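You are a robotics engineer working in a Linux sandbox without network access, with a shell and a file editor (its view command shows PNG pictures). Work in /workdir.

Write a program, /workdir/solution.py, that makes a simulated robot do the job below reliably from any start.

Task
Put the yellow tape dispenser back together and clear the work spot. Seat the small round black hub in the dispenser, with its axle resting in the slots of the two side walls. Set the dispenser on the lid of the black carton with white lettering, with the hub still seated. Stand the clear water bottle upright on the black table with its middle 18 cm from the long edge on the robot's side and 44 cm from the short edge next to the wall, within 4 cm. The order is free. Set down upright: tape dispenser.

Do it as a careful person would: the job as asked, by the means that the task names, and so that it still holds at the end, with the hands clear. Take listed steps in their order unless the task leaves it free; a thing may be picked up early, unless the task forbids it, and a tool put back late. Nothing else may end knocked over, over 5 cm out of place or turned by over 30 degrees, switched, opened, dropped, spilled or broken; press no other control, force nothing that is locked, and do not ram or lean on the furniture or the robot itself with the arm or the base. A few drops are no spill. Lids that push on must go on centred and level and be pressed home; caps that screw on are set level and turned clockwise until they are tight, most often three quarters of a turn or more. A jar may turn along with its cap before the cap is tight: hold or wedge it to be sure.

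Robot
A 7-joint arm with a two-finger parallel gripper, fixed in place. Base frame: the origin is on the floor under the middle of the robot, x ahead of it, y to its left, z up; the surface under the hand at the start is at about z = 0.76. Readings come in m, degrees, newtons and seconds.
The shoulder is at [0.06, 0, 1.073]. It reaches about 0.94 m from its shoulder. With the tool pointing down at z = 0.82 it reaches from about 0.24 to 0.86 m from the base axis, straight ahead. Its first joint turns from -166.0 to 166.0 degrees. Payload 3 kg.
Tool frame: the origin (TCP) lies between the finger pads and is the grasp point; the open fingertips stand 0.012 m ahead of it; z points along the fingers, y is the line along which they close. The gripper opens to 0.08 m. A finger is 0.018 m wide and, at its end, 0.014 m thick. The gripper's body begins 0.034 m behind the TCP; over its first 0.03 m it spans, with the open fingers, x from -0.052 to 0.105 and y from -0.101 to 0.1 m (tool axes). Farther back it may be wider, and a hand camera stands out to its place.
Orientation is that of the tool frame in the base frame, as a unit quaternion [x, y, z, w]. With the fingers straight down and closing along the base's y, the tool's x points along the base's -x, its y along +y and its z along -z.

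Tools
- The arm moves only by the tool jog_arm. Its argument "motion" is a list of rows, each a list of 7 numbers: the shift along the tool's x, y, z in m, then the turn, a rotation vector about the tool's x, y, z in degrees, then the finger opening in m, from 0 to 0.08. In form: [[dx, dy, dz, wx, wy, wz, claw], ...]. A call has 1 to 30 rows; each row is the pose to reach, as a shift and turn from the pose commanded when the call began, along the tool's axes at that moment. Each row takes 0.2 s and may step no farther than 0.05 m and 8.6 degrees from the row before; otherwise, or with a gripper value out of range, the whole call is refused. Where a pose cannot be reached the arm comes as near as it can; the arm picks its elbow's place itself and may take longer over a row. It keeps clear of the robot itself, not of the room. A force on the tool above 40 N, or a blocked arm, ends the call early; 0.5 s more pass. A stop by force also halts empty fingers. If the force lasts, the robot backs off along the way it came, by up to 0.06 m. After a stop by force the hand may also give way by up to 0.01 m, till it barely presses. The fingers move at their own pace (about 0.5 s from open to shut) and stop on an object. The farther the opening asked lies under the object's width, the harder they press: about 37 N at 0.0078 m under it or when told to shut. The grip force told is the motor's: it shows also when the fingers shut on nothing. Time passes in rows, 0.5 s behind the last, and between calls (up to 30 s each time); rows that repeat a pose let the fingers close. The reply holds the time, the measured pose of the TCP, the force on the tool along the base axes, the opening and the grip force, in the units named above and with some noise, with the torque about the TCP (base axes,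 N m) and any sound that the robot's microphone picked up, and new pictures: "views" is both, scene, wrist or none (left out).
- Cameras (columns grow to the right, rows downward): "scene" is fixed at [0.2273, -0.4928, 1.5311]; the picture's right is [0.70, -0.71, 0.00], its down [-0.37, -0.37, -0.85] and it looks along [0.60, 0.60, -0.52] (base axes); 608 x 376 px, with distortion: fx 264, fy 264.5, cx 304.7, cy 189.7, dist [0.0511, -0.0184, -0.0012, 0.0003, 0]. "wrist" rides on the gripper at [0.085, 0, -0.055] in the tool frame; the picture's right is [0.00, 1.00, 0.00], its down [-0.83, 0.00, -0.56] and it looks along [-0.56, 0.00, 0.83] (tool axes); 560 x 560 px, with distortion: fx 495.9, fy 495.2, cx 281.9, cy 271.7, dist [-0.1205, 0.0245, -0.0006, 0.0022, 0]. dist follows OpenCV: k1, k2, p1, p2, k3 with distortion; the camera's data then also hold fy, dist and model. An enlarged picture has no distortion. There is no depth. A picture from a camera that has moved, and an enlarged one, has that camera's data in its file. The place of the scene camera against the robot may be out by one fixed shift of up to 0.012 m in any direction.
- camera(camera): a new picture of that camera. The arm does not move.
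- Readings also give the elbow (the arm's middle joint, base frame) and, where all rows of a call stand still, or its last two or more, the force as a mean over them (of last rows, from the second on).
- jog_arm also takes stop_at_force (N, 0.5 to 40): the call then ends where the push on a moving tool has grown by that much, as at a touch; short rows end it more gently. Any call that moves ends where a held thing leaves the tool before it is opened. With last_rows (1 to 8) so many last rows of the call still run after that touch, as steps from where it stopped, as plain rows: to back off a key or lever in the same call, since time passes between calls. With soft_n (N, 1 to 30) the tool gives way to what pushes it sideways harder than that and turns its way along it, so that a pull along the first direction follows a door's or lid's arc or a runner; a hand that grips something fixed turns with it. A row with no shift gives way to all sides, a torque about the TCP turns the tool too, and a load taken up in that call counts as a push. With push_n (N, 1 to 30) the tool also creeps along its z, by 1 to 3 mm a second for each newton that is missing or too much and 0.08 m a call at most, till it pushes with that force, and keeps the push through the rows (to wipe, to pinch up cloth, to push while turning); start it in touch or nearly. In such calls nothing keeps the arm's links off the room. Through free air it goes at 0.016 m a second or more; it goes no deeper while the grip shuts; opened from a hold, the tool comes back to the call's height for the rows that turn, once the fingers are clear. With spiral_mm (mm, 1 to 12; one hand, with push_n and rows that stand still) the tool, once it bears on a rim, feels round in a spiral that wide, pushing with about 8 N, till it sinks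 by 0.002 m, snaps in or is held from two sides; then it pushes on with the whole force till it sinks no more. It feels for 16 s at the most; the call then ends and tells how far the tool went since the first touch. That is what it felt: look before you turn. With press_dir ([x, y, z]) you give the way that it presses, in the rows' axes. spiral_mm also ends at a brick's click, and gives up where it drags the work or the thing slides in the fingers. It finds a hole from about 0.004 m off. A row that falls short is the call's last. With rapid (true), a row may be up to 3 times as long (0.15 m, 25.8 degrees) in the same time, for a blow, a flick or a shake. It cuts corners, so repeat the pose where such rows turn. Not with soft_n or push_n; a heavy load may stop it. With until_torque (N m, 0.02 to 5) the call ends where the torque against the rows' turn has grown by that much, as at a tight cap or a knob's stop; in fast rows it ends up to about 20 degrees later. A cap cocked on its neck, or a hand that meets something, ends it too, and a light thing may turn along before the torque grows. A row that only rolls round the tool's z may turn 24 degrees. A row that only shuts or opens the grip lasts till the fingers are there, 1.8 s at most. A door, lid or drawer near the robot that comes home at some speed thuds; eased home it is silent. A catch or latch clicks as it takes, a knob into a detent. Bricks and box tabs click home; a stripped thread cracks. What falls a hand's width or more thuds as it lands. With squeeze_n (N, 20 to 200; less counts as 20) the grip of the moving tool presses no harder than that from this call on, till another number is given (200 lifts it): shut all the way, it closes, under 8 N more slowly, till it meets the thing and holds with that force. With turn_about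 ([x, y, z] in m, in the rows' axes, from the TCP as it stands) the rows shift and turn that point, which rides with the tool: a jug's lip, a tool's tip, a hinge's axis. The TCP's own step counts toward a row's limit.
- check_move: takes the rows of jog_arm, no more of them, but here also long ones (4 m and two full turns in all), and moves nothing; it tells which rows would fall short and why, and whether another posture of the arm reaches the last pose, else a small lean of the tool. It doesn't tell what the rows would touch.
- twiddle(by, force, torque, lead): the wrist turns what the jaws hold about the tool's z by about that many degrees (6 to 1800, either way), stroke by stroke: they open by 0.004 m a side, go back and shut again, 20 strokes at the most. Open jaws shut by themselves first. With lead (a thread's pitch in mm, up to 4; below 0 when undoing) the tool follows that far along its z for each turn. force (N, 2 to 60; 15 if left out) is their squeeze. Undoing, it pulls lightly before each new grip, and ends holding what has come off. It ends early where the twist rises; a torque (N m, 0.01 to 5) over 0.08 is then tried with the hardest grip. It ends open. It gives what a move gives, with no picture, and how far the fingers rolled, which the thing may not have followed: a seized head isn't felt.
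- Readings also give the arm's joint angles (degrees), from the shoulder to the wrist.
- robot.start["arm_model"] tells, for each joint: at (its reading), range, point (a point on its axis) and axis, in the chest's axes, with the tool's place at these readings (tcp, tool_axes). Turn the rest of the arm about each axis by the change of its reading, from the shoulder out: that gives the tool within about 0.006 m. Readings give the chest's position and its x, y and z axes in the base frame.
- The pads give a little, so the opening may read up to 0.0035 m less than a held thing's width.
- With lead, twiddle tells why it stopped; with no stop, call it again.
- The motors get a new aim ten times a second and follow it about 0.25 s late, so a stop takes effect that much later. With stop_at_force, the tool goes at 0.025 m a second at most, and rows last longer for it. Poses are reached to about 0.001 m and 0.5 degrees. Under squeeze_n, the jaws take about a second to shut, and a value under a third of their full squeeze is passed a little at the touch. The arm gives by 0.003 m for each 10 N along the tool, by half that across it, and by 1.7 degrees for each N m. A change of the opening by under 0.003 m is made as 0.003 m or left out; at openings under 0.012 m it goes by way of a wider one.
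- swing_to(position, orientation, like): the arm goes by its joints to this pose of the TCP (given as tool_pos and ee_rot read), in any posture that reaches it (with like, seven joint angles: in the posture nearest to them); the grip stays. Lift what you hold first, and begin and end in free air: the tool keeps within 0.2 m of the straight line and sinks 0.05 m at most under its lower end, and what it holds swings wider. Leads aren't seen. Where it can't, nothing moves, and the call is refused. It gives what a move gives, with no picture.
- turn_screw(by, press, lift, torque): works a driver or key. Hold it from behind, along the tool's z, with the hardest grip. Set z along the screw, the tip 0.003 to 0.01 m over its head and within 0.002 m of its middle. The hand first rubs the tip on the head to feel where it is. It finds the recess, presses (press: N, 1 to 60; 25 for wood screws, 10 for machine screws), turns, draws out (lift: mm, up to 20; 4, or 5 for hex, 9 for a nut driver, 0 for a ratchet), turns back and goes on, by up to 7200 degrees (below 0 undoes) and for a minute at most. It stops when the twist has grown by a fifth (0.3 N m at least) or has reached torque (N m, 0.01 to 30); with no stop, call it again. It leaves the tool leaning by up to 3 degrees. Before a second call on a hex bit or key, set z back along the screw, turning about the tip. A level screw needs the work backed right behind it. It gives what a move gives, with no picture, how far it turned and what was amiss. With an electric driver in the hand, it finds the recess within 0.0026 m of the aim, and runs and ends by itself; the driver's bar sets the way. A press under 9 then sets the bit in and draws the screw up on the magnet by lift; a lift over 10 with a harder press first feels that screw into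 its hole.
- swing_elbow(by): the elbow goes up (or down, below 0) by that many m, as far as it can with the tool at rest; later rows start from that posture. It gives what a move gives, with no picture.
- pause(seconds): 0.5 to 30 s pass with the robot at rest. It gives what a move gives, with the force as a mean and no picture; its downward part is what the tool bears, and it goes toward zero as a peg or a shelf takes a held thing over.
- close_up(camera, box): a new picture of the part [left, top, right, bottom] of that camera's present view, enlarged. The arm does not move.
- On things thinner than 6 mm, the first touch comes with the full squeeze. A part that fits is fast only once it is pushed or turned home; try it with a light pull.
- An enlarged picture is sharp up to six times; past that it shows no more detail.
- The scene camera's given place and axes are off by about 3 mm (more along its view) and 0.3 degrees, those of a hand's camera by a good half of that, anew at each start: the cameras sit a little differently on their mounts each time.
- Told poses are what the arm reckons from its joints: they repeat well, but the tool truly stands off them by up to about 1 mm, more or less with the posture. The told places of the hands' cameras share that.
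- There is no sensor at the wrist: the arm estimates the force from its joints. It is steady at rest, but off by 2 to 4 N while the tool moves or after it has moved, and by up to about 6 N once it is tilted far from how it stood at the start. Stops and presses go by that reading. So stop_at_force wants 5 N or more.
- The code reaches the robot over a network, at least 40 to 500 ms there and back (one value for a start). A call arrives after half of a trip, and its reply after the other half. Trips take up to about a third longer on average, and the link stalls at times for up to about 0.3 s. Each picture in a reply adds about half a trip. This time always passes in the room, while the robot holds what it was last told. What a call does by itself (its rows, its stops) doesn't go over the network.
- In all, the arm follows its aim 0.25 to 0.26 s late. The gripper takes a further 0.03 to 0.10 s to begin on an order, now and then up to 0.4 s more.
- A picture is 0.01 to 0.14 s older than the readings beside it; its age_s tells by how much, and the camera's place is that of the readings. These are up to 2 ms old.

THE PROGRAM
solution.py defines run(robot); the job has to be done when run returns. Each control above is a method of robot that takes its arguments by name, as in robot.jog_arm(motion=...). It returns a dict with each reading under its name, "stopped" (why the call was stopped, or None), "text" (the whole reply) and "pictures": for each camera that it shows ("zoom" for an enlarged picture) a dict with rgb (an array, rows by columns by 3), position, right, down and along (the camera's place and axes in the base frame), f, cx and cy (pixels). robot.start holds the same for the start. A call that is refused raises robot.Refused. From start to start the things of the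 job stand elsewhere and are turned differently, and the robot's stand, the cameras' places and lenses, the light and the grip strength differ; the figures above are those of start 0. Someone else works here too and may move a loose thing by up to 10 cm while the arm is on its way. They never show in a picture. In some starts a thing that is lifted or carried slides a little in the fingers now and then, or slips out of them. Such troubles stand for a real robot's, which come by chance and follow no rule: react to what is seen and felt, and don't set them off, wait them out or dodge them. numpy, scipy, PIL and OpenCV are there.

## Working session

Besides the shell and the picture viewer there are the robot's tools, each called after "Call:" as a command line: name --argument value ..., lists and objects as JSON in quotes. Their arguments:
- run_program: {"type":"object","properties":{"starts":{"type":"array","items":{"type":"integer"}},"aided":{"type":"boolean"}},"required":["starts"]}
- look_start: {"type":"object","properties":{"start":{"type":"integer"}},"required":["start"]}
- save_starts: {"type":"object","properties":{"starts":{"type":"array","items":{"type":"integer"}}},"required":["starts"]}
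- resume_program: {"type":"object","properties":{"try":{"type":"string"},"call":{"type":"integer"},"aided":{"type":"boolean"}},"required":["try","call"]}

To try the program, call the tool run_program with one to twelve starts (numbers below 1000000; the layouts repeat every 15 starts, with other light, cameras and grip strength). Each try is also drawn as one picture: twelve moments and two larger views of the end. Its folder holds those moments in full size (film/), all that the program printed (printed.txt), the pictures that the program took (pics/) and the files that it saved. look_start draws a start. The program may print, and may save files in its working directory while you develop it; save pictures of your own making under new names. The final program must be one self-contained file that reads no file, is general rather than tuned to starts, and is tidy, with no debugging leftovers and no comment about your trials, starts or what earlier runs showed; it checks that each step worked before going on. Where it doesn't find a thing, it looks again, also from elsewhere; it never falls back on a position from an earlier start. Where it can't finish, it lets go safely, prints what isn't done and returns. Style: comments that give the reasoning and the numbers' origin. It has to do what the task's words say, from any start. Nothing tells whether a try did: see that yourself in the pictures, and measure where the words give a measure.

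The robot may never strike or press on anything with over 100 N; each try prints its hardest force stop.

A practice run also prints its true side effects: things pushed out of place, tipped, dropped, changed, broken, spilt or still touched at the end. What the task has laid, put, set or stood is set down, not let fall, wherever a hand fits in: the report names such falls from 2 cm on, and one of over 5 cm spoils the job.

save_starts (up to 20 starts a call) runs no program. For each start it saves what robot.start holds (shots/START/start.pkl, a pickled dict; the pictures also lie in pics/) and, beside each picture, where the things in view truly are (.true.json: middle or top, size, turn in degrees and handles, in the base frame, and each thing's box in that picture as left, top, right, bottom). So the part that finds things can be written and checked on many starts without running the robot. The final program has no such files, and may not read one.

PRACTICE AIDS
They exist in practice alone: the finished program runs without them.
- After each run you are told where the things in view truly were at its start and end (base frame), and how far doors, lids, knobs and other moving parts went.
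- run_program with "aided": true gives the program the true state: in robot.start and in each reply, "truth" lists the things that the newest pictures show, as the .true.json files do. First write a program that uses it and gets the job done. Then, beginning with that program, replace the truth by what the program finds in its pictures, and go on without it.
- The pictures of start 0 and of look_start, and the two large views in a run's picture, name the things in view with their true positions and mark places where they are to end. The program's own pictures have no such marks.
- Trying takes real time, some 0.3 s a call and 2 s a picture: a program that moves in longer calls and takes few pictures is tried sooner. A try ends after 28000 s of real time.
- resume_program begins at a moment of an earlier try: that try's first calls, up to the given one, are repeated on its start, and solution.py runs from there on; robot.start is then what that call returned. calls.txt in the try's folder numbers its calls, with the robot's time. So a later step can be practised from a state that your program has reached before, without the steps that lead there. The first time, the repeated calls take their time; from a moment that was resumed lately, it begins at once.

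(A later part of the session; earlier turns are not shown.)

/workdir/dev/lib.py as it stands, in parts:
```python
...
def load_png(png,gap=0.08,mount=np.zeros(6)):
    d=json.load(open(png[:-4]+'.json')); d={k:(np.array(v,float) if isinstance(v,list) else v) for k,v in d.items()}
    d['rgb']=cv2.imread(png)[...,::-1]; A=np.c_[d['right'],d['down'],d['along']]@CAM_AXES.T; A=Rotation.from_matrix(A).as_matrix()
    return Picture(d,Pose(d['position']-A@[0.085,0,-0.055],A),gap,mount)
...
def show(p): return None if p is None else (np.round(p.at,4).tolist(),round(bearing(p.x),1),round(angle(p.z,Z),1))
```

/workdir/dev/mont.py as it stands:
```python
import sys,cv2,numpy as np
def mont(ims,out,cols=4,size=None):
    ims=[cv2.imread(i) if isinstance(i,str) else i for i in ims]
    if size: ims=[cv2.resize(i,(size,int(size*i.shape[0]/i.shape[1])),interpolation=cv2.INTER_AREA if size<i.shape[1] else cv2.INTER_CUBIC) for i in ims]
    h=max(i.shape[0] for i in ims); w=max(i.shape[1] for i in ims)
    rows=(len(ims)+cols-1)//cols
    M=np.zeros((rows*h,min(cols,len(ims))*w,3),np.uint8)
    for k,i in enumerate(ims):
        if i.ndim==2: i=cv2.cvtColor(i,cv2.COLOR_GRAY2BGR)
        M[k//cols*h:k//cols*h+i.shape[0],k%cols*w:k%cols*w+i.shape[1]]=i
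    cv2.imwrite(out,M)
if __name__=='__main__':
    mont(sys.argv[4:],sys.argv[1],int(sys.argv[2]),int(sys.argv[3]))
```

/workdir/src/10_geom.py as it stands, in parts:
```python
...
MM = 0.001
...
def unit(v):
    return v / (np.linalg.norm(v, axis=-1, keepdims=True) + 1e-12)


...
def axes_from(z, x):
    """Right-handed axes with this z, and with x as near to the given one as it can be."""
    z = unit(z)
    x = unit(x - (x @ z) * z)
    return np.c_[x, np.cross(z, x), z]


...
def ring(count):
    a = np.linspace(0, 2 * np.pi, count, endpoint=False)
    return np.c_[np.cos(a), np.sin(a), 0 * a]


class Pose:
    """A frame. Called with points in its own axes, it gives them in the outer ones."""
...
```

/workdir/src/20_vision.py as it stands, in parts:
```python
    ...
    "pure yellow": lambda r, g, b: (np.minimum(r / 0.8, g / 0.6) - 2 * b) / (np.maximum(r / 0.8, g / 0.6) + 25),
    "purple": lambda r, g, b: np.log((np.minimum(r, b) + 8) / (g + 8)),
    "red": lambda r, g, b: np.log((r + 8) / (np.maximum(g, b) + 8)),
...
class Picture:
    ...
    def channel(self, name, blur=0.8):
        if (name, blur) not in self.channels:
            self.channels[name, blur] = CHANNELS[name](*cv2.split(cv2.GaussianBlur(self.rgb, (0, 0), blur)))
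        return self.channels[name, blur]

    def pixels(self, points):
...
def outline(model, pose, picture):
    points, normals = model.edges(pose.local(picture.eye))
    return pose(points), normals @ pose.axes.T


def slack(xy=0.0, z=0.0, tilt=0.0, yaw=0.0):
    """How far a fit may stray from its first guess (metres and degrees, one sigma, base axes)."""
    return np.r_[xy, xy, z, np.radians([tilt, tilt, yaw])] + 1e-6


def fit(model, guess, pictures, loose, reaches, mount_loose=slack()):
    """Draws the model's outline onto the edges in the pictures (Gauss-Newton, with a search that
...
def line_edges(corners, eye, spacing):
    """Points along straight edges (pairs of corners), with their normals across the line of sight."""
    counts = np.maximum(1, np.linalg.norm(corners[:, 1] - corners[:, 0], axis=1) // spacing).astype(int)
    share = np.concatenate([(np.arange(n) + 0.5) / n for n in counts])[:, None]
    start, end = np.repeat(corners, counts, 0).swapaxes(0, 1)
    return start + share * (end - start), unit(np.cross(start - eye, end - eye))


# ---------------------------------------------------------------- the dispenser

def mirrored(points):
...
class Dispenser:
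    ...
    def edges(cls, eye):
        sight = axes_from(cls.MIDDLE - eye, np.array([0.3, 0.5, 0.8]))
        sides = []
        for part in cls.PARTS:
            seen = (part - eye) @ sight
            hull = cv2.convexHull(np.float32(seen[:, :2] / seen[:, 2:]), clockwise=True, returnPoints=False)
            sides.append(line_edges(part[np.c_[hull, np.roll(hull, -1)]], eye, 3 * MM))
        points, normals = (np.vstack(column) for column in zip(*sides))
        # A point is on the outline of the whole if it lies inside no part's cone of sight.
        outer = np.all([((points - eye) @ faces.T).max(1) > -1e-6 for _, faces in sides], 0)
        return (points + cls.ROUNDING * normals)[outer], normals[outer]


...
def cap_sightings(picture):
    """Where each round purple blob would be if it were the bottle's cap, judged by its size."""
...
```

```bash
cd /workdir && sed -n 300,570p src/40_job.py; cat dev/lib.py
```

```text
        """Ways to take the empty dispenser, the easiest first, as (grip, wall side, tipping angle).
        Where it stands too far out for the hand to come down square on it, a slanting pinch on the
        near wall still reaches; the dispenser then tips toward the robot to meet the pads."""
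        ways = [(abs(lean) / 60 + abs(roll) / 6, width_grip(lean, roll), 0, 0)
                for lean in (-20, -10, 0, 10, 20, 28) for roll in (-8, -4, 0, 4, 8)]
        ways += [(3 + tip / 15 + abs(lean) / 20, wall_grip(side, lean, camera), side, tip)
                 for side in (1, -1) for tip in (10, 15, 20, 25, 30, 35) for lean in (-12, 0, 12) for camera in (1, -1)]
        costs = [cost + max(self.room.reach(pose, ["dispenser"])[1] for pose in (tool, tool.shifted(0.07 * Z)))
                 for cost, *way in ways for tool in [self.dispenser @ self.entry(*way)]]
        return [ways[k][1:] for k in np.argsort(costs)[:8] if np.isfinite(costs[k])]

    @staticmethod
    def entry(grip, side, tip):
        """The tool in the frame of the standing dispenser as the fingers begin to close. For a pinch it
        stands outward of the wall, so that the inner finger has room in the well."""
        if not side:
            return grip
        slant = turn(X, -side * tip)
        return Pose(grip.at + MM * np.array([0, -7 * side, 7]) + slant @ (MM * np.array([0, 14 * side, -4])),
                    slant @ grip.axes)

    def bring_to_work_spot(self):
        start = self.dispenser
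        height = max(start.at[2] + 0.04, TABLE_Z + 0.07)     # passes over the hub and all flat things
        grips = self.grips_for_empty()
        spots = (spot for spot in self.work_spots()[:60] if self.is_workable(spot))
        for goal, (grip, side, tip) in ((goal, way) for goal in spots for way in grips):
            joints, _ = self.room.reach(start @ self.entry(grip, side, tip), ["dispenser"])
            # Tipped, it can be set upright only once it is nearer.
            upright = start.shifted(-0.15 * bool(side) * heading(bearing(start.at - SHOULDER)))
            path = self.plan_carry("dispenser", upright, goal, grip, DISPENSER_BALLS, height, None if side else joints)
            if path and self.room.reach(goal @ grip, ["dispenser"])[1] < 4 and (not side or self.room.follow(
                    between(start.shifted(0.06 * Z) @ tipped(side, tip) @ grip, path[0], 0.04, 10) + path,
                    ["dispenser"], joints=joints) < 6):
                break
        else:
            raise Setback("no way is found to bring the dispenser within easy reach")
        opening = 0.045 if side else OPEN
        start = self.approach("dispenser", lambda pose: pose @ self.entry(grip, side, tip), self.refit_dispenser, opening)
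        if side:
            poses = [*between(self.arm.tool, start @ tipped(side, tip) @ grip, 4 * MM, 5)]
            self.arm.jog(poses, np.linspace(opening, 0.016, len(poses)), squeeze_n=200)
        self.arm.clasp(200, *((0.010, 0.021) if side else (0.057, 0.070)))
        self.carry_dispenser(grip, path, goal, 0.036 if side else OPEN)

    def carry_dispenser(self, grip, path, goal, opening):
        origin = self.arm.tool
        self.put_back = origin, opening
        self.arm.load = balls_in_hand(grip, DISPENSER_BALLS)
        del self.room.blocks["dispenser"]
        self.arm.glide(origin.shifted(0.05 * Z), step=0.012)
        self.arm.glide(*path)
        self.set_down(goal @ grip, 14, opening)
        self.keep_dispenser(goal)

    def places_on_lid(self):
        """Poses for the dispenser on the lid with the grip that reaches them, the safest first. The
        carton bridges two pails, so the load stays within 55 mm of its middle across them."""
        outward = bearing(self.lid.at - SHOULDER)
        places = []
        for x, y, yaw in grid(np.arange(-0.09, 0.091, 0.01), np.arange(-0.055, 0.056, 0.011), range(0, 360, 15)).reshape(-1, 3):
            pose = self.lid @ Pose([x, y, 0], turn(Z, yaw))
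            margin = margin_on(self.lid, pose)
            if margin > 0.009 and pose.x @ heading(outward) < -0.4:
                for roll in (0, -4, 4, -7, 7):
                    tool = pose @ width_grip(28, roll)
                    if np.linalg.norm(backed(tool, HAND[2]).at + 0.03 * Z - SHOULDER) < LONGEST_SPAN - HAND[0]:
                        places.append((60 * max(0.04 - margin, 0) + 15 * abs(y) + abs(roll) / 10, pose, roll))
        rated = []
        for cost, pose, roll in sorted(places, key=lambda place: place[0]):
            if not rated or cost < min(rated)[0]:
                cost += self.room.reach(pose.shifted(0.03 * Z) @ width_grip(28, roll), ["dispenser"])[1]
                rated.append((cost, len(rated), pose, width_grip(28, roll)))
        return [(pose, grip) for cost, _, pose, grip in sorted(rated)[:10] if np.isfinite(cost)]

    def bring_to_lid(self):
        self.find_lid()
        start = self.dispenser
        for goal, grip in self.places_on_lid():
            joints, _ = self.room.reach(start @ grip, ["dispenser"])
            path = joints is not None and self.plan_carry(
                "dispenser", start, goal, grip, DISPENSER_BALLS, goal.at[2] + 0.03, None)
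            if path and self.room.follow(between(start @ grip, path[0], 0.06, 10) + path, ["dispenser"], joints=joints) < 6:
                break
        else:
            raise Setback("no way is found to bring the dispenser onto the lid")
        self.approach("dispenser", lambda pose: pose @ grip, self.refit_dispenser)
        self.arm.clasp(200, 0.057, 0.070)
        self.carry_dispenser(grip, path, goal, OPEN)

    # ------------------------------------------------------------ the hub

    def take_hub(self):
        hub = self.find_hub()
        grips = [Pose(np.zeros(3), turn(Z, a)) @ HUB_IN_HAND.inverse() for a in range(0, 360, 10)]

        def cost(grip):
            tool = hub @ grip
            # Both fingers clear the table best when they close along a level line.
            return (8 * abs(tool.y[2]) + 3 * tool.z[2] + self.room.reach(tool, ["hub"])[1]
                    + self.room.reach(backed(tool, 0.09))[1])

        def refit(picture, pose):
            shifts = MM * grid(*[np.arange(-6, 7, 1.5)] * 2, [0]).reshape(-1, 3)
            found, share = match_hub([picture], [pose], shifts, slack(xy=3 * MM, z=MM, tilt=2))
            return found if share > 0.65 else None

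        grip = min(grips, key=cost)
        if not np.isfinite(cost(grip)):
            raise Setback("the hand has no room to take the hub")
        self.approach("hub", lambda pose: pose @ grip, refit)
        self.arm.clasp(25, 0.070, 0.0775)
        self.put_back = self.arm.tool, OPEN
        self.arm.load = HUB_BALL
        del self.room.blocks["hub"]
        self.arm.glide(self.arm.tool.shifted(0.08 * Z), step=0.015)

    def hub_in_hand(self, picture):
        """The hub's pose in the tool's frame. Between flat pads it can slide, and turn about their normal."""
        guesses = [picture.tool @ Pose(HUB_IN_HAND.at, turn(Y, a) @ HUB_IN_HAND.axes) for a in range(-20, 21, 5)]
        shifts = MM * grid(np.arange(-12, 13, 1.5), [0], np.arange(-12, 13, 1.5)).reshape(-1, 3)
        hub, share = match_hub([picture], guesses, shifts @ picture.tool.axes.T, slack(5 * MM, 5 * MM, 4, 4))
        if share < 0.65:
            raise Setback("the hub is not seen in the fingers as it should be")
        return picture.tool.inverse() @ hub

    def aim_at_slots(self, side):
        """Measures the dispenser and the held hub in the posture of the insertion itself, so that
        the errors of arm and camera drop out. Gives the tool's pose with the hub on its seat."""
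        pictures = []
        for shift in (0.13 * Z + 0.12 * side * self.dispenser.y, 0.085 * Z):
            tool = insertion(self.dispenser, side).shifted(shift)
            self.arm.glide(tool) if self.arm.tool.near(tool, 0.2, 15) else self.arm.travel(tool)
            picture = self.arm.look()
            held = self.hub_in_hand(picture)
            picture.paint(picture.hidden, (picture.tool @ held)(Hub.BODY))
            pictures.append(picture)
            if not self.keep_dispenser(self.refit_dispenser(picture, self.dispenser)):
                raise Setback("the dispenser is no longer where it was")
        dispenser, _, _ = fit(Dispenser, self.dispenser, pictures, slack(xy=3 * MM, z=MM, yaw=1), (2, 1, 1))
        return insertion(dispenser, side, held)

    def seat_hub(self):
        self.take_hub()
        side, _ = self.insertion_side(self.dispenser)
        self.hub_tried = True
        for spread in (1.5 * MM, 3 * MM):
            seated = self.aim_at_slots(side)
            # Where it stops tells what is off: the drum meets a wall's top 49 mm over the seat, the
            # axle 14 mm over it. The next try is then a little across or along the dispenser.
            across, along = [0, spread, -spread], [0, 1.5 * spread, -1.5 * spread]
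            height = 0.056
            while across and along:
                aim = seated.shifted(across[0] * self.dispenser.y + along[0] * self.dispenser.x)
                self.arm.settle(aim.shifted(height * Z))
                self.arm.feel(aim.shifted(-4 * MM * Z), 8, 2.5 * MM)
                stop = self.arm.tool.at[2] - seated.at[2]
                if stop < 5 * MM:
                    self.release(OPEN)
                    return
                (across if stop > 0.018 else along).pop(0)
                height = stop + 6 * MM
                self.arm.glide(aim.shifted(height * Z), step=0.01)
            self.arm.glide(seated.shifted(0.085 * Z), step=0.015)
        raise Setback("the hub does not go down into the slots")

    # ------------------------------------------------------------ the bottle

    def find_bottle(self):
        """The middle of the standing bottle's cap, from two close views."""
        def spot(pictures):
            return next(iter(spot_caps(pictures, TABLE_Z + CAP_HEIGHT)), None)

        for _ in range(2):
            rough = self.search("the bottle", spot) if self.bottle is None else self.bottle
            self.keep_bottle(rough)
            outward = bearing(rough - SHOULDER)
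            first = self.arm.view(rough, 0.33, outward, 25)
            rough, self.bottle = spot([first]), None
            if rough is not None:
                cap = triangulate_cap([first, self.arm.view(self.keep_bottle(rough), 0.24, outward + 35, 50)], rough)
                if cap is not None and abs(cap[2] - TABLE_Z - CAP_HEIGHT) < 8 * MM:
                    return self.keep_bottle(cap)
        raise Setback("the bottle is not recognised")

    def stand_bottle(self):
        """Carries it by the cap, which is stiff, and from which it hangs upright by itself."""
        foot = self.bottle * [1, 1, 0] + TABLE_Z * Z
        grips = [Pose((CAP_HEIGHT - 2 * MM) * Z, turn(Y, lean) @ axes_from(-Z, X)) for lean in (-35, -20, -10, 0, 10, 20, 35)]

        def ranked(at, grip):
            poses = [Pose(at, turn(Z, yaw)) for yaw in range(0, 360, 15)]
            costs = [max(self.room.reach(tool, ["bottle"])[1] for tool in (pose @ grip, backed(pose @ grip, 0.09)))
                     for pose in poses]
            return [(costs[k], poses[k]) for k in np.argsort(costs)[:5] if np.isfinite(costs[k])]

        plans = [(a + b + angle(start.x, goal.x) / 200 + angle(grip.z, -Z) / 60, start, goal, grip) for grip in grips
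                 for goals in [ranked(self.bottle_goal, grip)] for a, start in ranked(foot, grip) for b, goal in goals]
        for _, start, goal, grip in sorted(plans, key=lambda plan: plan[0])[:25]:
            joints, _ = self.room.reach(start @ grip, ["bottle"])
            path = self.plan_carry("bottle", start, goal, grip, BOTTLE_BALLS, TABLE_Z + 0.035, joints)
            if path:
                break
        else:
            raise Setback("no way is found to carry the bottle")

        def refit(picture, cap):
            return next((seen for seen in spot_caps([picture], cap[2]) if np.linalg.norm(seen - cap) < 0.012), None)

        self.approach("bottle", lambda cap: start.shifted((cap - foot) * [1, 1, 0]) @ grip, refit)
        self.arm.clasp(20, 0.026, 0.035)
        self.put_back = self.arm.tool, OPEN
        self.arm.load = balls_in_hand(grip, BOTTLE_BALLS)
        del self.room.blocks["bottle"]
        self.arm.glide(self.arm.tool.shifted(0.035 * Z), step=0.012)
        self.arm.glide(*path)
        self.set_down(goal @ grip, 6, OPEN)
        self.keep_bottle(self.bottle_goal + CAP_HEIGHT * Z)

    # ------------------------------------------------------------ the whole

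    def next_step(self):
        """Looks how things stand and does the next thing that is missing; True once nothing is.
        The bottle comes last, since the elbow passes low over its goal on the way to the carton."""
        if self.lid is None or self.bottle_goal is None:
            self.survey()
        if not self.calibrated:
            self.calibrate()
        if "dispenser" not in self.done:
            dispenser = self.find_dispenser()
            if not (self.hub_tried and self.hub_is_seated()):
                self.hub_tried = False
                self.seat_hub() if self.is_workable(dispenser) else self.bring_to_work_spot()
            elif dispenser.at[2] < TABLE_Z + 0.01 or margin_on(self.lid, dispenser) < 0:
                self.bring_to_lid()
            else:
                self.done.add("dispenser")
        elif np.linalg.norm((self.find_bottle() - self.bottle_goal)[:2]) > 0.02:
            self.stand_bottle()
        else:
            return True
        return False

    def recover(self):
        """Frees the hand: what it holds goes back to where it was taken from."""
        if self.arm.load_width and self.put_back:
            origin, opening = self.put_back
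            top = max(self.arm.tool.at[2], origin.at[2]) + 0.03
            self.arm.glide(*(pose.shifted((top - pose.at[2]) * Z) for pose in (self.arm.tool, origin)))
            self.set_down(origin, 10, opening)
        else:
            self.release(max(self.arm.opening, 0.04))

    def run(self):
        for _ in range(25):
            try:
                if self.next_step():
                    return
            except Setback as setback:
                print("Setback:", setback)
                self.recover()


def run(robot):
    Job(robot).run()
import glob,json,pickle,time,sys,os
for _f in sorted(glob.glob('/workdir/src/*.py')): exec(compile(open(_f).read(),_f,'exec'))
from mont import mont
CAM_AXES=np.c_[[0,1,0],[-0.8258,0,-0.564],[-0.564,0,0.8258]]
def load_png(png,gap=0.08,mount=np.zeros(6)):
    d=json.load(open(png[:-4]+'.json')); d={k:(np.array(v,float) if isinstance(v,list) else v) for k,v in d.items()}
    d['rgb']=cv2.imread(png)[...,::-1]; A=np.c_[d['right'],d['down'],d['along']]@CAM_AXES.T; A=Rotation.from_matrix(A).as_matrix()
    return Picture(d,Pose(d['position']-A@[0.085,0,-0.055],A),gap,mount)
def load_run(run): return [load_png(f) for f in sorted(glob.glob(f'{run}/pics/*_wrist.png'))]
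def load_pkl(f,gap=0.08,mount=np.zeros(6)):
    d=pickle.load(open(f,'rb')); return Picture(d['pic'],Pose(d['p'],d['R']),gap,mount)
def draw(pic,model=None,pose=None,gain=1.0,reach=1.0):
    im=cv2.convertScaleAbs(pic.rgb[...,::-1],alpha=gain); im[pic.hidden>0]//=2
    if pose is not None:
        P,N=outline(model,pose,pic); way,found,seen=pic.edges(model,P,N,reach*MM); ok=found&(abs(way)<1.3*(0.3*MM+pic.pixel_size(P)))
        for (u,v),o,f in zip(pic.pixels(P),ok,found): cv2.circle(im,(int(u+.5),int(v+.5)),1,(0,255,0) if o else (0,0,255) if f else (255,80,0),-1)
    return im
def show(p): return None if p is None else (np.round(p.at,4).tolist(),round(bearing(p.x),1),round(angle(p.z,Z),1))
```

```bash
cd /workdir && cut -c1-200 runs/015_start30/log.txt; ls runs/015_start30/pics | grep png | tr '\n' ' '; cat dev/mont.py
```

```text
[   0.0 #0] > survey
[  28.8 #20]   find_lid [ 717.5  545.7 1034.8] az-0.0 zt0.0@137 | true [0.719, 0.548, 1.034] 90.0 None  shares[0.98, 0.09, 0.98, 0.12, 0.52, 0.9]
[  28.8 #20]   survey None  
[  28.8 #20] > calibrate
[  35.1 #23]   find_hub [564.6 -65.1 781.2] az-0.6 zt12.6@31 | true [0.565, -0.065, 0.781] 120.0 13  shares[0.92, 0.92, 0.92]
[  49.8 #31]   calibrate None   shares[0.93, 0.99, 0.92, 0.92, 0.92, 0.95]
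[  57.2 #34]   find_dispenser [795.2 -93.2 760. ] az80.9 zt0.0@-119 | true [0.795, -0.094, 0.811] 171.0 0  shares[0.95, 0.95, 0.29, 0.5, 0.32]
[  57.2 #34] > seat_hub
[  60.1 #36]   find_hub [565.4 -64.  781.2] az-0.6 zt13.1@28 | true [0.565, -0.065, 0.781] 120.0 13  shares[0.95, 0.95, 0.93]
[  74.1 #46]   feel False  | q[-28  30  10 129  73  45  39] gap 0.08 F[-0.7 -1.1  0.9] z 0.7859 shares[0.97, 0.95]
[  74.1 #46]   approach [565.7 -64.7 781.5] az-0.6 zt12.7@30  
[  77.3 #48]   clasp None  | q[-28  30  10 129  73  45  39] gap 0.074 F[-0.7 -1.1  0.9] z 0.7858
[  83.8 #51]   hub_in_hand [-1.7 -0.5  6.2] az90.0 zt119.7@0   shares[0.94, 0.93, 0.84]
[  83.8 #51]   refit_dispenser [794.8 -93.4 759.9] az81.0 zt0.0@-102   shares[0.91]
[  86.8 #53]   hub_in_hand [-1.7 -0.4  6.4] az89.8 zt119.8@-0   shares[0.98, 0.97, 0.89]
[  86.8 #53]   refit_dispenser [795.  -93.6 759.9] az80.9 zt0.0@-106   shares[1.0]
[  86.8 #53]   aim_at_slots [ 785.  -125.3  837.2] az170.7 zt150.2@-9 | true [0.795, -0.094, 0.811] 171.0 0  shares[0.93]
[  99.9 #61]    stopped: stopped in row 24: the force on the tool changed by as much as was asked; the commanded pose now lies on the r [1.3, -2.6, -0.5] 0.074
[ 101.1 #62]   feel True  | q[-10  43   0 104   2   3  -3] gap 0.074 F[ 2.8 -2.3  1.1] z 0.8406
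[ 105.3 #65]   seat_hub None  
[ 109.5 #68]   find_dispenser [794.1 -93.2 760.1] az80.1 zt0.0@-117 | true [0.794, -0.094, 0.811] 170.0 0  shares[0.13, 0.88, 0.11, 0.17, 0.88]
[ 112.4 #70]   hub_is_seated True | true [0.788, -0.126, 0.833] -100.0 90  shares[0.82, 1.0]
[ 112.4 #70] > bring_to_lid
[ 116.8 #73]   find_lid [ 718.1  547.4 1033.2] az0.1 zt0.0@98 | true [0.719, 0.548, 1.034] 90.0 None  shares[0.43, 0.91]
[ 125.3 #78]   refit_dispenser [794.7 -92.7 760.8] az80.3 zt0.0@-20   shares[0.98]
[ 127.4 #80]   refit_dispenser [ 793.6 -100.4  760.6] az80.2 zt0.0@45   shares[1.0]
[ 138.6 #89]   feel False  | q[  5  56 -10  71 -22  60 -69] gap 0.08 F[-1.2  0.   0.2] z 0.8237
[ 138.6 #89]   approach [ 793.6 -100.4  760.6] az80.2 zt0.0@45  
[ 141.8 #91]   clasp None  | q[  5  56 -10  71 -22  60 -69] gap 0.064 F[-1.8  0.1  2.2] z 0.8239
[ 158.6 #97]    stopped: stopped in row 10: the force on the tool changed by as much as was asked; the commanded pose now lies on the r [1.6, 2.6, -5.7] 0.0636
[ 159.7 #98]   feel True  | q[  23   48   30   56  -23   52 -176] gap 0.0636 F[ 1.1  2.1 -6.8] z 1.1002
[ 163.9 #101]   bring_to_lid None  
[ 170.9 #104]   find_dispenser [ 701.6  541.6 1033.7] az-134.8 zt0.0@106 | true [0.703, 0.542, 1.085] -45.0 0  shares[0.89, 0.45, 0.18]
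[ 174.0 #106]   hub_is_seated True | true [0.727, 0.564, 1.107] 45.0 90  shares[0.83, 0.69]
[ 179.8 #110]   find_bottle [721.8 361.4 990.7] | true [0.722, 0.361, 0.878] 38.0 0 
[ 179.8 #110] > stand_bottle
[ 187.9 #116] !! SETBACK the bottle is no longer where it was
[ 187.9 #116] > recover
[ 192.1 #119]   recover None  
[ 199.2 #123]   find_bottle [721.7 361.2 991.2] | true [0.722, 0.361, 0.878] 38.0 0 
[ 199.2 #123] > stand_bottle
[ 207.3 #129] !! SETBACK the bottle is no longer where it was
[ 207.3 #129] > recover
[ 211.2 #132]   recover None  
[ 218.2 #136]   find_bottle [721.5 361.3 990.9] | true [0.722, 0.361, 0.878] 38.0 0 
[ 218.2 #136] > stand_bottle
[ 226.4 #142] !! SETBACK the bottle is no longer where it was
[ 226.4 #142] > recover
[ 230.5 #145]   recover None  
[ 237.5 #149]   find_bottle [721.5 361.  991.3] | true [0.722, 0.361, 0.878] 38.0 0 
[ 237.5 #149] > stand_bottle
[ 245.7 #155] !! SETBACK the bottle is no longer where it was
[ 245.7 #155] > recover
[ 249.8 #158]   recover None  
[ 256.8 #162]   find_bottle [721.6 361.3 990.8] | true [0.722, 0.361, 0.878] 38.0 0 
[ 256.8 #162] > stand_bottle
[ 265.0 #168] !! SETBACK the bottle is no longer where it was
[ 265.0 #168] > recover
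[ 269.3 #171]   recover None  
[ 276.3 #175]   find_bottle [721.7 361.4 990.8] | true [0.722, 0.361, 0.878] 38.0 0 
[ 276.3 #175] > stand_bottle
[ 284.4 #181] !! SETBACK the bottle is no longer where it was
[ 284.4 #181] > recover
[ 288.6 #184]   recover None  
[ 295.5 #188]   find_bottle [721.6 361.4 990.9] | true [0.722, 0.361, 0.878] 38.0 0 
[ 295.5 #188] > stand_bottle
[ 303.6 #194] !! SETBACK the bottle is no longer where it was
[ 303.6 #194] > recover
[ 307.9 #197]   recover None  
[ 314.9 #201]   find_bottle [721.5 361.2 991. ] | true [0.722, 0.361, 0.878] 38.0 0 
[ 314.9 #201] > stand_bottle
[ 323.1 #207] !! SETBACK the bottle is no longer where it was
[ 323.1 #207] > recover
[ 327.1 #210]   recover None  
[ 334.1 #214]   find_bottle [721.3 360.9 991.6] | true [0.722, 0.361, 0.878] 38.0 0 
[ 334.1 #214] > stand_bottle
[ 342.2 #220] !! SETBACK the bottle is no longer where it was
[ 342.2 #220] > recover
[ 346.2 #223]   recover None  
[ 353.2 #227]   find_bottle [722.  361.8 990.4] | true [0.722, 0.361, 0.878] 38.0 0 
[ 353.2 #227] > stand_bottle
[ 375.5 #243]   feel False  | q[18 35  7 86 38 50 90] gap 0.0796 F[ 0.6 -0.9  1.1] z 0.9893
[ 375.5 #243]   approach [721.8 360.2 990.4]  
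[ 380.0 #245]   clasp None  | q[18 35  7 86 38 50 90] gap 0.0304 F[ 0.7 -0.8  1.2] z 0.9893
[ 381.8 #247]    stopped: stopped in row 1: the held thing left the tool; the commanded pose is now the measured one [0.0, -0.5, 0.3] 0.0052
[ 381.8 #247] !! SETBACK what was held has slipped out of the fingers
[ 381.8 #247] > recover
[ 385.8 #250]   recover None  
[ 392.7 #254]   find_bottle [723.  361.2 990.6] | true [0.723, 0.361, 0.878] 40.0 0 
[ 392.7 #254] > stand_bottle
[ 401.2 #260] !! SETBACK the bottle is no longer where it was
[ 401.2 #260] > recover
[ 405.4 #263]   recover None  
[ 412.5 #267]   find_bottle [723.5 361.6 989.8] | true [0.723, 0.361, 0.878] 40.0 0 
[ 412.5 #267] > stand_bottle
[ 434.7 #283]   feel False  | q[18 36  6 85 38 51 90] gap 0.08 F[ 0.3 -1.2  1.9] z 0.9888
[ 434.7 #283]   approach [723.2 360.  989.8]  
[ 439.0 #285]   clasp None  | q[18 36  6 85 38 51 90] gap 0.0304 F[ 0.3 -1.2  2. ] z 0.9888
[ 450.0 #290]    stopped: stopped in row 9: the force on the tool changed by as much as was asked; the commanded pose now lies on the ro [0.1, -0.4, 0.0] 0.0304
[ 451.1 #291]   feel True  | q[ 14 -19   5 154  48  53  62] gap 0.0304 F[ 0.1 -0.4 -0.2] z 0.9889
[ 455.6 #294]   stand_bottle None  
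[ 468.2 #302] !! SETBACK the bottle is not recognised
[ 468.2 #302] > recover
[ 472.1 #305]   recover None  
[ 484.2 #313] !! SETBACK the bottle is not recognised
[ 484.2 #313] > recover
[ 488.1 #316]   recover None  
[ 500.3 #324] !! SETBACK the bottle is not recognised
[ 500.3 #324] > recover
[ 504.2 #327]   recover None  
[ 516.5 #335] !! SETBACK the bottle is not recognised
[ 516.5 #335] > recover
[ 520.7 #338]   recover None  
[ 533.0 #346] !! SETBACK the bottle is not recognised
[ 533.0 #346] > recover
[ 537.1 #349]   recover None  
[ 549.4 #357] !! SETBACK the bottle is not recognised
[ 549.4 #357] > recover
[ 553.6 #360]   recover None  
[ 565.8 #368] !! SETBACK the bottle is not recognised
[ 565.8 #368] > recover
[ 570.0 #371]   recover None  
[ 582.3 #379] !! SETBACK the bottle is not recognised
[ 582.3 #379] > recover
[ 586.2 #382]   recover None  
[ 598.5 #390] !! SETBACK the bottle is not recognised
[ 598.5 #390] > recover
[ 602.7 #393]   recover None  
[ 614.9 #401] !! SETBACK the bottle is not recognised
[ 614.9 #401] > recover
[ 619.3 #404]   recover None  
[ 619.3 #404] end mount [-2.42  0.5   0.15] [-0.04  0.22 -0.1 ] goal [0.4   0.203 0.76 ]
000_scene.png 000_wrist.png 002_wrist.png 005_wrist.png 007_wrist.png 010_wrist.png 012_wrist.png 015_wrist.png 018_wrist.png 021_wrist.png 025_wrist.png 029_wrist.png 031_wrist.png 034_wrist.png 037_wrist.png 039_wrist.png 043_wrist.png 046_wrist.png 051_wrist.png 053_wrist.png 065_wrist.png 067_wrist.png 086_wrist.png 089_wrist.png 092_wrist.png 098_wrist.png 101_wrist.png 130_wrist.png 132_wrist.png 135_wrist.png 137_wrist.png 141_wrist.png 144_wrist.png 149_wrist.png 152_wrist.png 156_wrist.png 158_wrist.png 164_wrist.png 166_wrist.png 171_wrist.png 173_wrist.png 179_wrist.png 181_wrist.png 186_wrist.png 188_wrist.png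 193_wrist.png 196_wrist.png 200_wrist.png 202_wrist.png 208_wrist.png 210_wrist.png 214_wrist.png 216_wrist.png 222_wrist.png 224_wrist.png 228_wrist.png 231_wrist.png 236_wrist.png 238_wrist.png 243_wrist.png 245_wrist.png 250_wrist.png 252_wrist.png 257_wrist.png 259_wrist.png 264_wrist.png 266_wrist.png 272_wrist.png 274_wrist.png 293_wrist.png 295_wrist.png 300_wrist.png 302_wrist.png 307_wrist.png 309_wrist.png 315_wrist.png 317_wrist.png 340_wrist.png 342_wrist.png 345_wrist.png 347_wrist.png 352_wrist.png 354_wrist.png 356_wrist.png 358_wrist.png 364_wrist.png 366_wrist.png 368_wrist.png 370_wrist.png 375_wrist.png 377_wrist.png 379_wrist.png 381_wrist.png 387_wrist.png 389_wrist.png 391_wrist.png 393_wrist.png 398_wrist.png 400_wrist.png 403_wrist.png 405_wrist.png 410_wrist.png 412_wrist.png 414_wrist.png 416_wrist.png 421_wrist.png 424_wrist.png 426_wrist.png 428_wrist.png 433_wrist.png 435_wrist.png 437_wrist.png 439_wrist.png 444_wrist.png 447_wrist.png 449_wrist.png 451_wrist.png import sys,cv2,numpy as np
def mont(ims,out,cols=4,size=None):
    ims=[cv2.imread(i) if isinstance(i,str) else i for i in ims]
    if size: ims=[cv2.resize(i,(size,int(size*i.shape[0]/i.shape[1])),interpolation=cv2.INTER_AREA if size<i.shape[1] else cv2.INTER_CUBIC) for i in ims]
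    h=max(i.shape[0] for i in ims); w=max(i.shape[1] for i in ims)
    rows=(len(ims)+cols-1)//cols
    M=np.zeros((rows*h,min(cols,len(ims))*w,3),np.uint8)
    for k,i in enumerate(ims):
        if i.ndim==2: i=cv2.cvtColor(i,cv2.COLOR_GRAY2BGR)
        M[k//cols*h:k//cols*h+i.shape[0],k%cols*w:k%cols*w+i.shape[1]]=i
    cv2.imwrite(out,M)
if __name__=='__main__':
    mont(sys.argv[4:],sys.argv[1],int(sys.argv[2]),int(sys.argv[3]))
```

```bash
cd /workdir && P=runs/015_start30/pics; python3 dev/mont.py /tmp/m.png 4 400 $P/135_wrist.png $P/137_wrist.png $P/141_wrist.png $P/144_wrist.png $P/340_wrist.png $P/342_wrist.png $P/345_wrist.png $P/347_wrist.png $P/098_wrist.png $P/101_wrist.png $P/130_wrist.png $P/132_wrist.png
```

```text
(no output)
```

View /tmp/m.png

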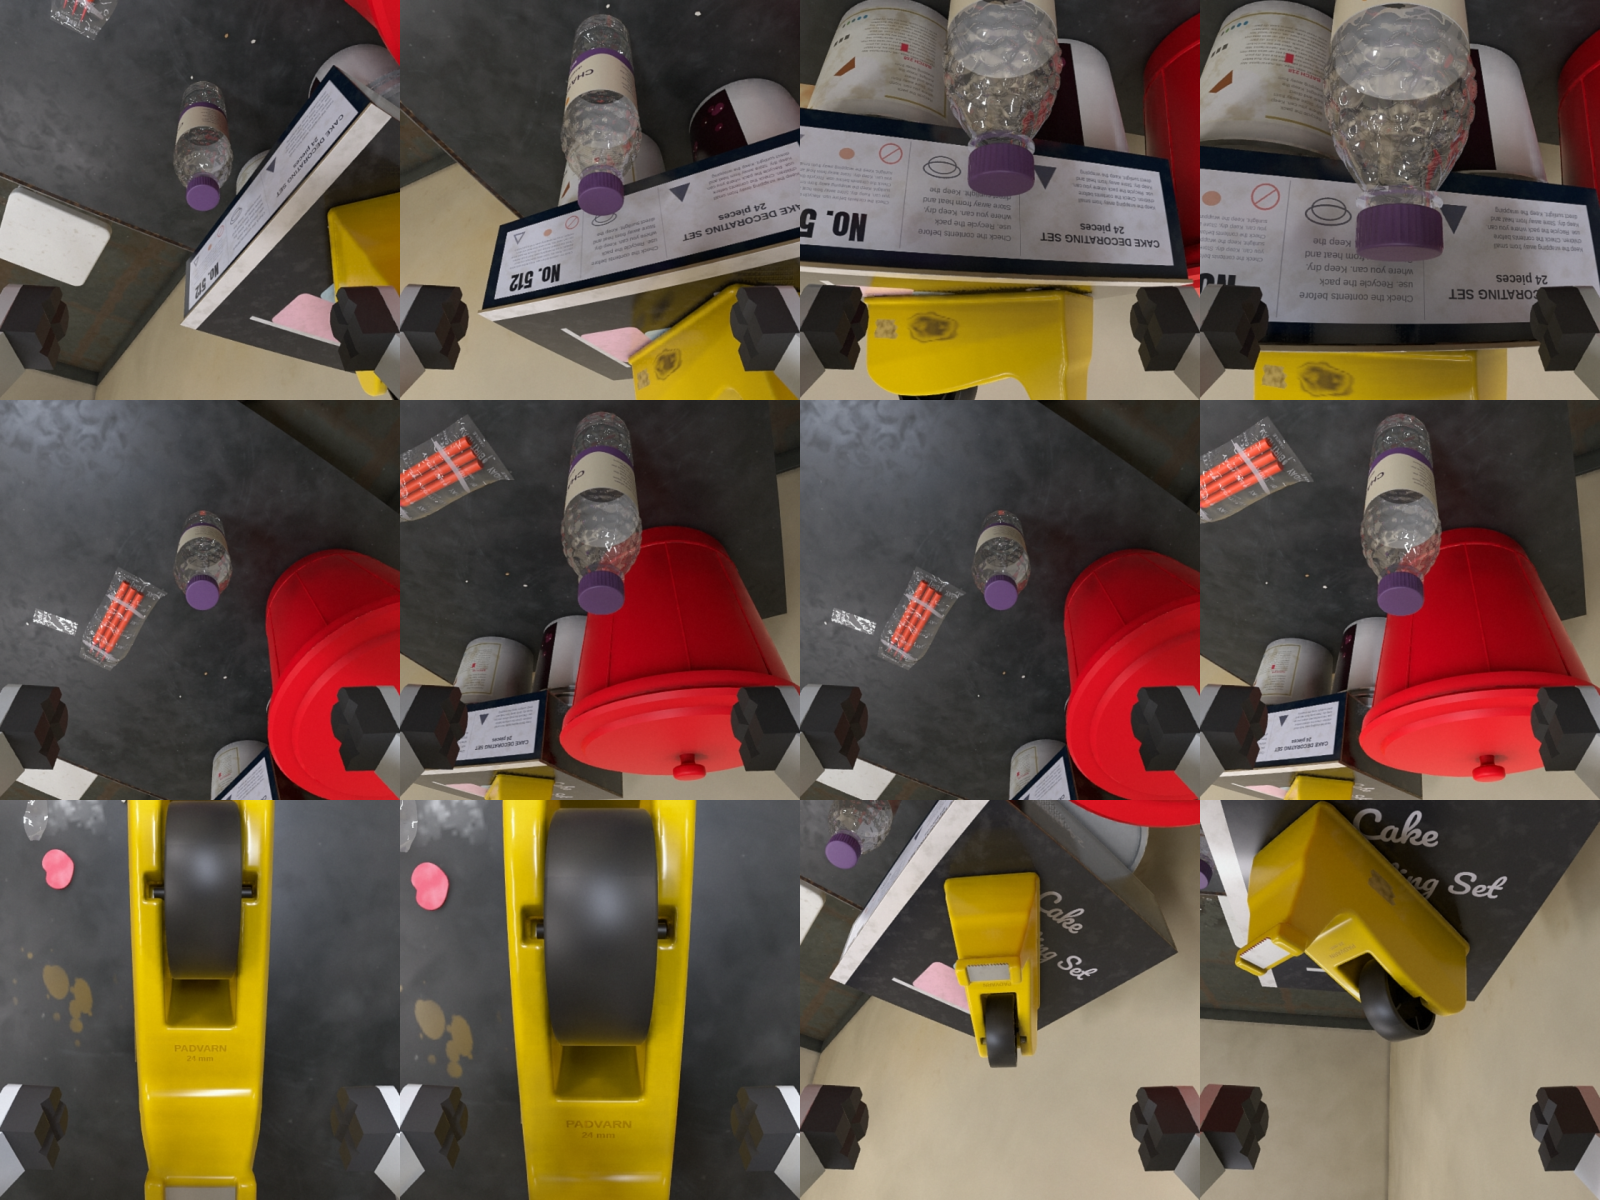

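```bash
cd /workdir && cat > /tmp/a.py <<'E'
import sys; sys.path.insert(0,'/workdir/dev')
from lib import *
P='runs/015_start30/pics/'
for n in (135,137,141,144,340,342):
    p=load_png(f'{P}{n}_wrist.png',mount=np.r_[-2.42e-3,.5e-3,.15e-3,np.radians([-.04,.22,-.1])])
    c=np.array([0.722,0.361,0.991]) if n<300 else np.array([.398,.202,.991])
    u,v=p.pixels(c).astype(int); print(n,u,v,p.rgb[v-3:v+3,u-3:u+3].mean((0,1)).round(), [ (s*1000).round(1) for s in cap_sightings(p)], np.linalg.norm(p.eye-c))
print(p.rgb[350:360,380:390].mean((0,1)),p.rgb[220:230,380:390].mean((0,1)))
ims=[np.uint8(np.clip(load_png(f'{P}{n}_wrist.png').channel('purple')*300+60,0,255)) for n in (135,137,141,144,340,342)]
mont(ims,'/tmp/m.png',3,420)
E
python3 /tmp/a.py; ls runs; cat dev/t3.py
```

```text
135 282 270 [ 99.  70. 112.] [array([718.7, 359.7, 995.5])] 0.3290358498160407
137 280 270 [88. 62. 96.] [array([724.2, 365.9, 986.4])] 0.23970646156082817
141 280 236 [68. 46. 71.] [array([717.1, 378.1, 982.9])] 0.16691220470314116
144 279 323 [62. 42. 64.] [] 0.12812775506540938
340 282 268 [105.  75. 120.] [array([ 394.6,  200. , 1002. ])] 0.3283109541351503
342 282 268 [86. 59. 90.] [] 0.23840854569872133
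[143.54   2.32  13.16] [100.63   1.55   7.13]
002_start1
003_start0
004_start0
005_start0
006_start0
007_start0
008_start0
009_start0
010_start0
011_start2
012_start0
013_start15
013_start16
013_start17
013_start18
013_start19
013_start20
013_start21
013_start22
014_start30
015_start30
from lib import *
ims=[]
for s in range(15,23):
    P=load_run(f'runs/013_start{s}'); T=pickle.load(open(f'runs/013_start{s}/T.pkl','rb')); S=P[:6]
    h=np.array(T['tape hub']['centre']); A=turn(Z,T['tape hub']['yaw']-120); W=lambda x,y,z:A@np.array([x-0.565,y+0.065,0])+[h[0],h[1],z]
    e=lambda p,q:None if p is None else np.round((np.asarray(p)-q)*1000,1).tolist()
    print('== start',s); t=time.time()
    def lap():
        global t; d=time.time()-t; t=time.time(); return f'{d:.1f}s'
    d=np.array(T['tape dispenser']['centre'])*[1,1,0]+TABLE_Z*Z; yaw=T['tape dispenser']['yaw']-90
    for pics in (S,[P[7]]):
        D=spot_dispenser(pics,[TABLE_Z]); print(' disp',D and (e(D.at,d),round((bearing(D.x)-yaw+180)%360-180,1),round(fit(Dispenser,D,pics[-1:],slack(),(1,))[1],2)),lap())
    c=dark_discs(S,np.array([0.5,0]),0.8); print(' discs',len(c),[e(x,h)[:2] for x in c[:3]],lap())
    c=dark_discs([P[6]],h,0.2); H=spot_lying_hub(P[6],c[0]); print(' hub',len(c),e(c[0],h),H and (e(H.at,h),round(bearing(H.z)-T['tape hub']['yaw']+120),round(angle(H.z,Z),1),round(fit(Hub,H,[P[6]],slack(),(.6,))[1],2)),lap())
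    for pics in (S,[P[8]]):
        L=spot_lid(pics); print(' lid',L and (e(L.at,W(.719,.546,1.034)),round(bearing(L.x)-T['tape hub']['yaw']+120,1)),lap())
    print(' caps',[e(x,W(.722,.361,.991)) for x in spot_caps(P,.991)],'lying',np.round(spot_caps(P,.79),2).tolist(),lap())
    print(' bucket',e(spot_bucket(S),W(.406,.453,.76)),lap())
    E=spot_near_edge(S); c=E.local(W(.225,.6355,.76)); print(' edge',round(c[0]*1000,1),round(bearing(E.x)-T['tape hub']['yaw']+120,1),lap(),[(lambda y:y and round((y-c[1])*1000,1))(spot_wall_end(p,E)) for p in (S,[P[9]])],lap())
    B=bare_ground(S); ims.append(np.clip(B*2000+(B>0)*40,0,255).astype(np.uint8)[::-1,::-1]); print(lap())
mont(ims,'v/m.png',3)
```

View /tmp/m.png

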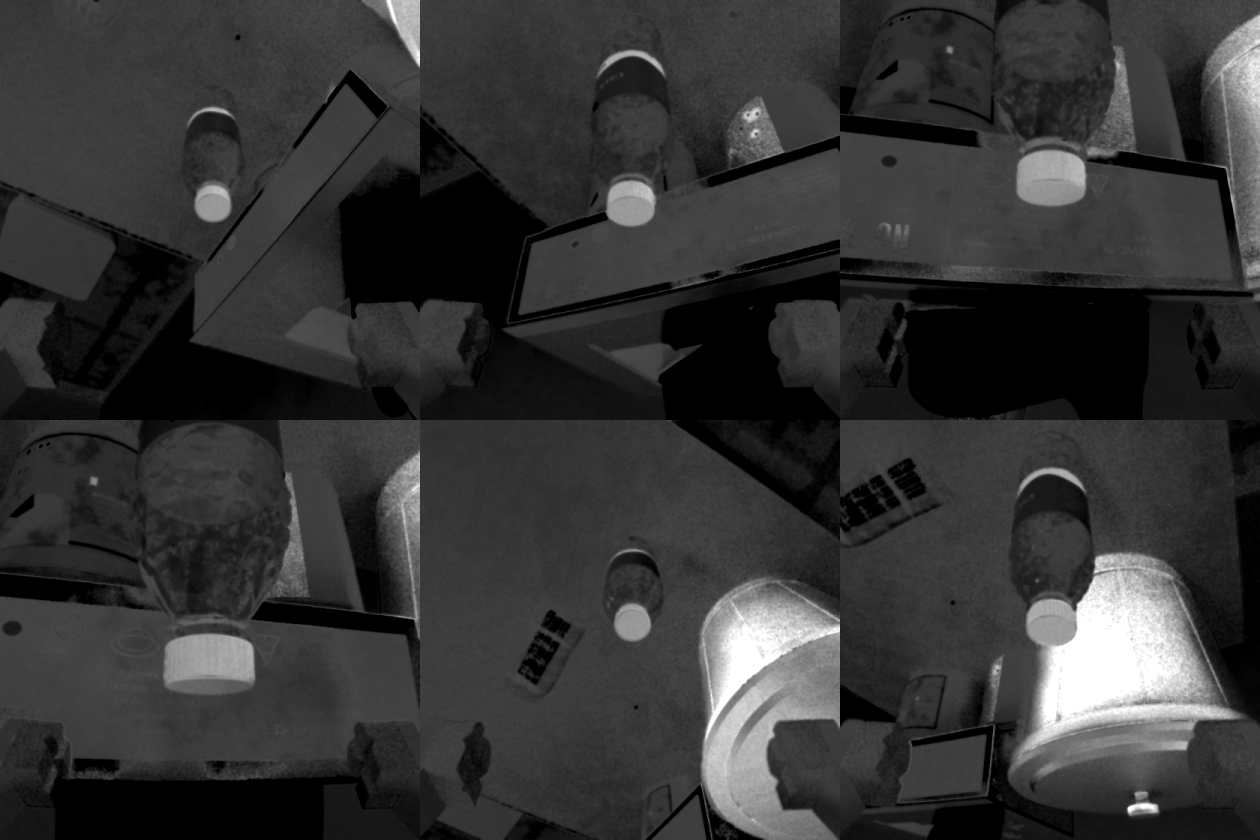

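```bash
cd /workdir && python3 - <<'E'
import re
p='src/20_vision.py'; s=open(p).read()
s=s.replace('''    "purple": lambda r, g, b: np.log((np.minimum(r, b) + 8) / (g + 8)),''',
'''    "purple": lambda r, g, b: np.clip(100 * np.log((np.minimum(r, b) + 8) / (np.maximum(g, 0.6 * r) + 8)), 0, 40),''')
s=s.replace('''# ---------------------------------------------------------------- the dispenser
''','''def hull_edges(corners, eye, spacing):
    """The same for the outline of a convex body, with the normals pointing outward."""
    seen = (corners - eye) @ axes_from(corners.mean(0) - eye, np.array([0.3, 0.5, 0.8]))
    hull = cv2.convexHull(np.float32(seen[:, :2] / seen[:, 2:]), clockwise=True, returnPoints=False)
    return line_edges(corners[np.c_[hull, np.roll(hull, -1)]], eye, spacing)


# ---------------------------------------------------------------- the dispenser
''')
s=s.replace('''        sight = axes_from(cls.MIDDLE - eye, np.array([0.3, 0.5, 0.8]))
        sides = []
        for part in cls.PARTS:
            seen = (part - eye) @ sight
            hull = cv2.convexHull(np.float32(seen[:, :2] / seen[:, 2:]), clockwise=True, returnPoints=False)
            sides.append(line_edges(part[np.c_[hull, np.roll(hull, -1)]], eye, 3 * MM))
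''','''        sides = [hull_edges(part, eye, 3 * MM) for part in cls.PARTS]
''')
open(p,'w').write(s)
E
cat > /tmp/a.py <<'E'
import sys; sys.path.insert(0,'/workdir/dev')
from lib import *
P='runs/015_start30/pics/'
M=np.r_[-2.42e-3,.5e-3,.15e-3,np.radians([-.04,.22,-.1])]
pics=[load_png(f'{P}{n}_wrist.png',mount=M) for n in (135,137,141,144)]
def mk(r,h):
    class Cap:
        channel,falls,contrast='purple',1,0.3
        R=np.vstack([ring(40)*r*MM+s*h*MM*Z for s in (1,-1)])
        @classmethod
        def edges(c,eye): return hull_edges(c.R,eye,2*MM)
    return Cap
for r in (15,15.3,15.6):
  for h in (6,6.5,7,7.5,8):
    C=mk(r,h); pose,sh,_=fit(C,Pose([.722,.361,.991]),pics,slack(.01,.01),(4,2,1,1,.6))
    w=np.concatenate([(lambda a:a[0][a[1]])(p.edges(C,*outline(C,pose,p),1*MM)) for p in pics])
    print(r,h,show(pose),round(sh,2),(w.mean()*1e3).round(2),(w.std()*1e3).round(2))
p=pics[1]; d=unit((p.eye-[.722,.361,0])*[1,1,0])
for z in range(0,235,5):
    q=np.array([[.722,.361,.76+z*MM]])+0.03*d; u,v=p.pixels(q)[0].astype(int); print(z,p.rgb[v,u-8:u+8].mean(0).round(),end='; ')
E
python3 /tmp/a.py
```

```text
15 6 ([0.722, 0.3608, 0.9918], np.float64(0.0), np.float64(0.0)) 0.73 0.47 0.49
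15 6.5 ([0.722, 0.3607, 0.9922], np.float64(0.0), np.float64(0.0)) 0.84 0.26 0.44
15 7 ([0.7219, 0.361, 0.9921], np.float64(-0.0), np.float64(0.0)) 0.89 0.05 0.49
15 7.5 ([0.722, 0.3613, 0.9916], np.float64(-0.0), np.float64(0.0)) 0.79 -0.15 0.6
15 8 ([0.722, 0.3611, 0.991], np.float64(-0.0), np.float64(0.0)) 0.71 -0.08 0.66
15.3 6 ([0.722, 0.361, 0.9918], np.float64(-0.0), np.float64(0.0)) 0.82 0.29 0.46
15.3 6.5 ([0.722, 0.3611, 0.9921], np.float64(-0.0), np.float64(0.0)) 0.89 0.05 0.38
15.3 7 ([0.7219, 0.3614, 0.992], np.float64(-0.0), np.float64(0.0)) 0.89 -0.16 0.44
15.3 7.5 ([0.722, 0.3614, 0.9914], np.float64(-0.0), np.float64(0.0)) 0.75 -0.28 0.55
15.3 8 ([0.722, 0.3613, 0.9908], np.float64(-0.0), np.float64(0.0)) 0.71 -0.26 0.64
15.6 6 ([0.7219, 0.3613, 0.9918], np.float64(-0.0), np.float64(0.0)) 0.87 0.09 0.46
15.6 6.5 ([0.7219, 0.3614, 0.992], np.float64(-0.0), np.float64(0.0)) 0.9 -0.16 0.39
15.6 7 ([0.7219, 0.3617, 0.9919], np.float64(-0.0), np.float64(0.0)) 0.81 -0.37 0.46
15.6 7.5 ([0.7219, 0.3616, 0.9911], np.float64(-0.0), np.float64(0.0)) 0.66 -0.43 0.56
15.6 8 ([0.7219, 0.3615, 0.9904], np.float64(-0.0), np.float64(0.0)) 0.62 -0.32 0.62
0 [49. 50. 51.]; 5 [51. 51. 51.]; 10 [90. 87. 86.]; 15 [89. 88. 87.]; 20 [79. 77. 77.]; 25 [86. 83. 82.]; 30 [89. 85. 85.]; 35 [83. 81. 81.]; 40 [64. 65. 65.]; 45 [63. 62. 62.]; 50 [70. 68. 68.]; 55 [70. 68. 66.]; 60 [83. 79. 78.]; 65 [71. 71. 69.]; 70 [83. 78. 77.]; 75 [79. 75. 75.]; 80 [77. 75. 72.]; 85 [76. 59. 81.]; 90 [78. 51. 90.]; 95 [124. 107. 117.]; 100 [165. 156. 139.]; 105 [166. 156. 140.]; 110 [166. 156. 140.]; 115 [166. 156. 140.]; 120 [166. 156. 140.]; 125 [166. 156. 140.]; 130 [166. 156. 140.]; 135 [167. 156. 140.]; 140 [166. 156. 140.]; 145 [167. 156. 140.]; 150 [166. 157. 143.]; 155 [74. 67. 63.]; 160 [56.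 52. 50.]; 165 [69. 62. 61.]; 170 [50. 45. 45.]; 175 [124. 121. 122.]; 180 [105. 105. 106.]; 185 [108. 105. 106.]; 190 [128. 126. 125.]; 195 [109. 106. 108.]; 200 [128. 122. 123.]; 205 [125. 122. 120.]; 210 [127. 124. 122.]; 215 [142. 138. 134.]; 220 [131. 126. 120.]; 225 [136. 130. 125.]; 230 [132. 112. 108.]; 
```

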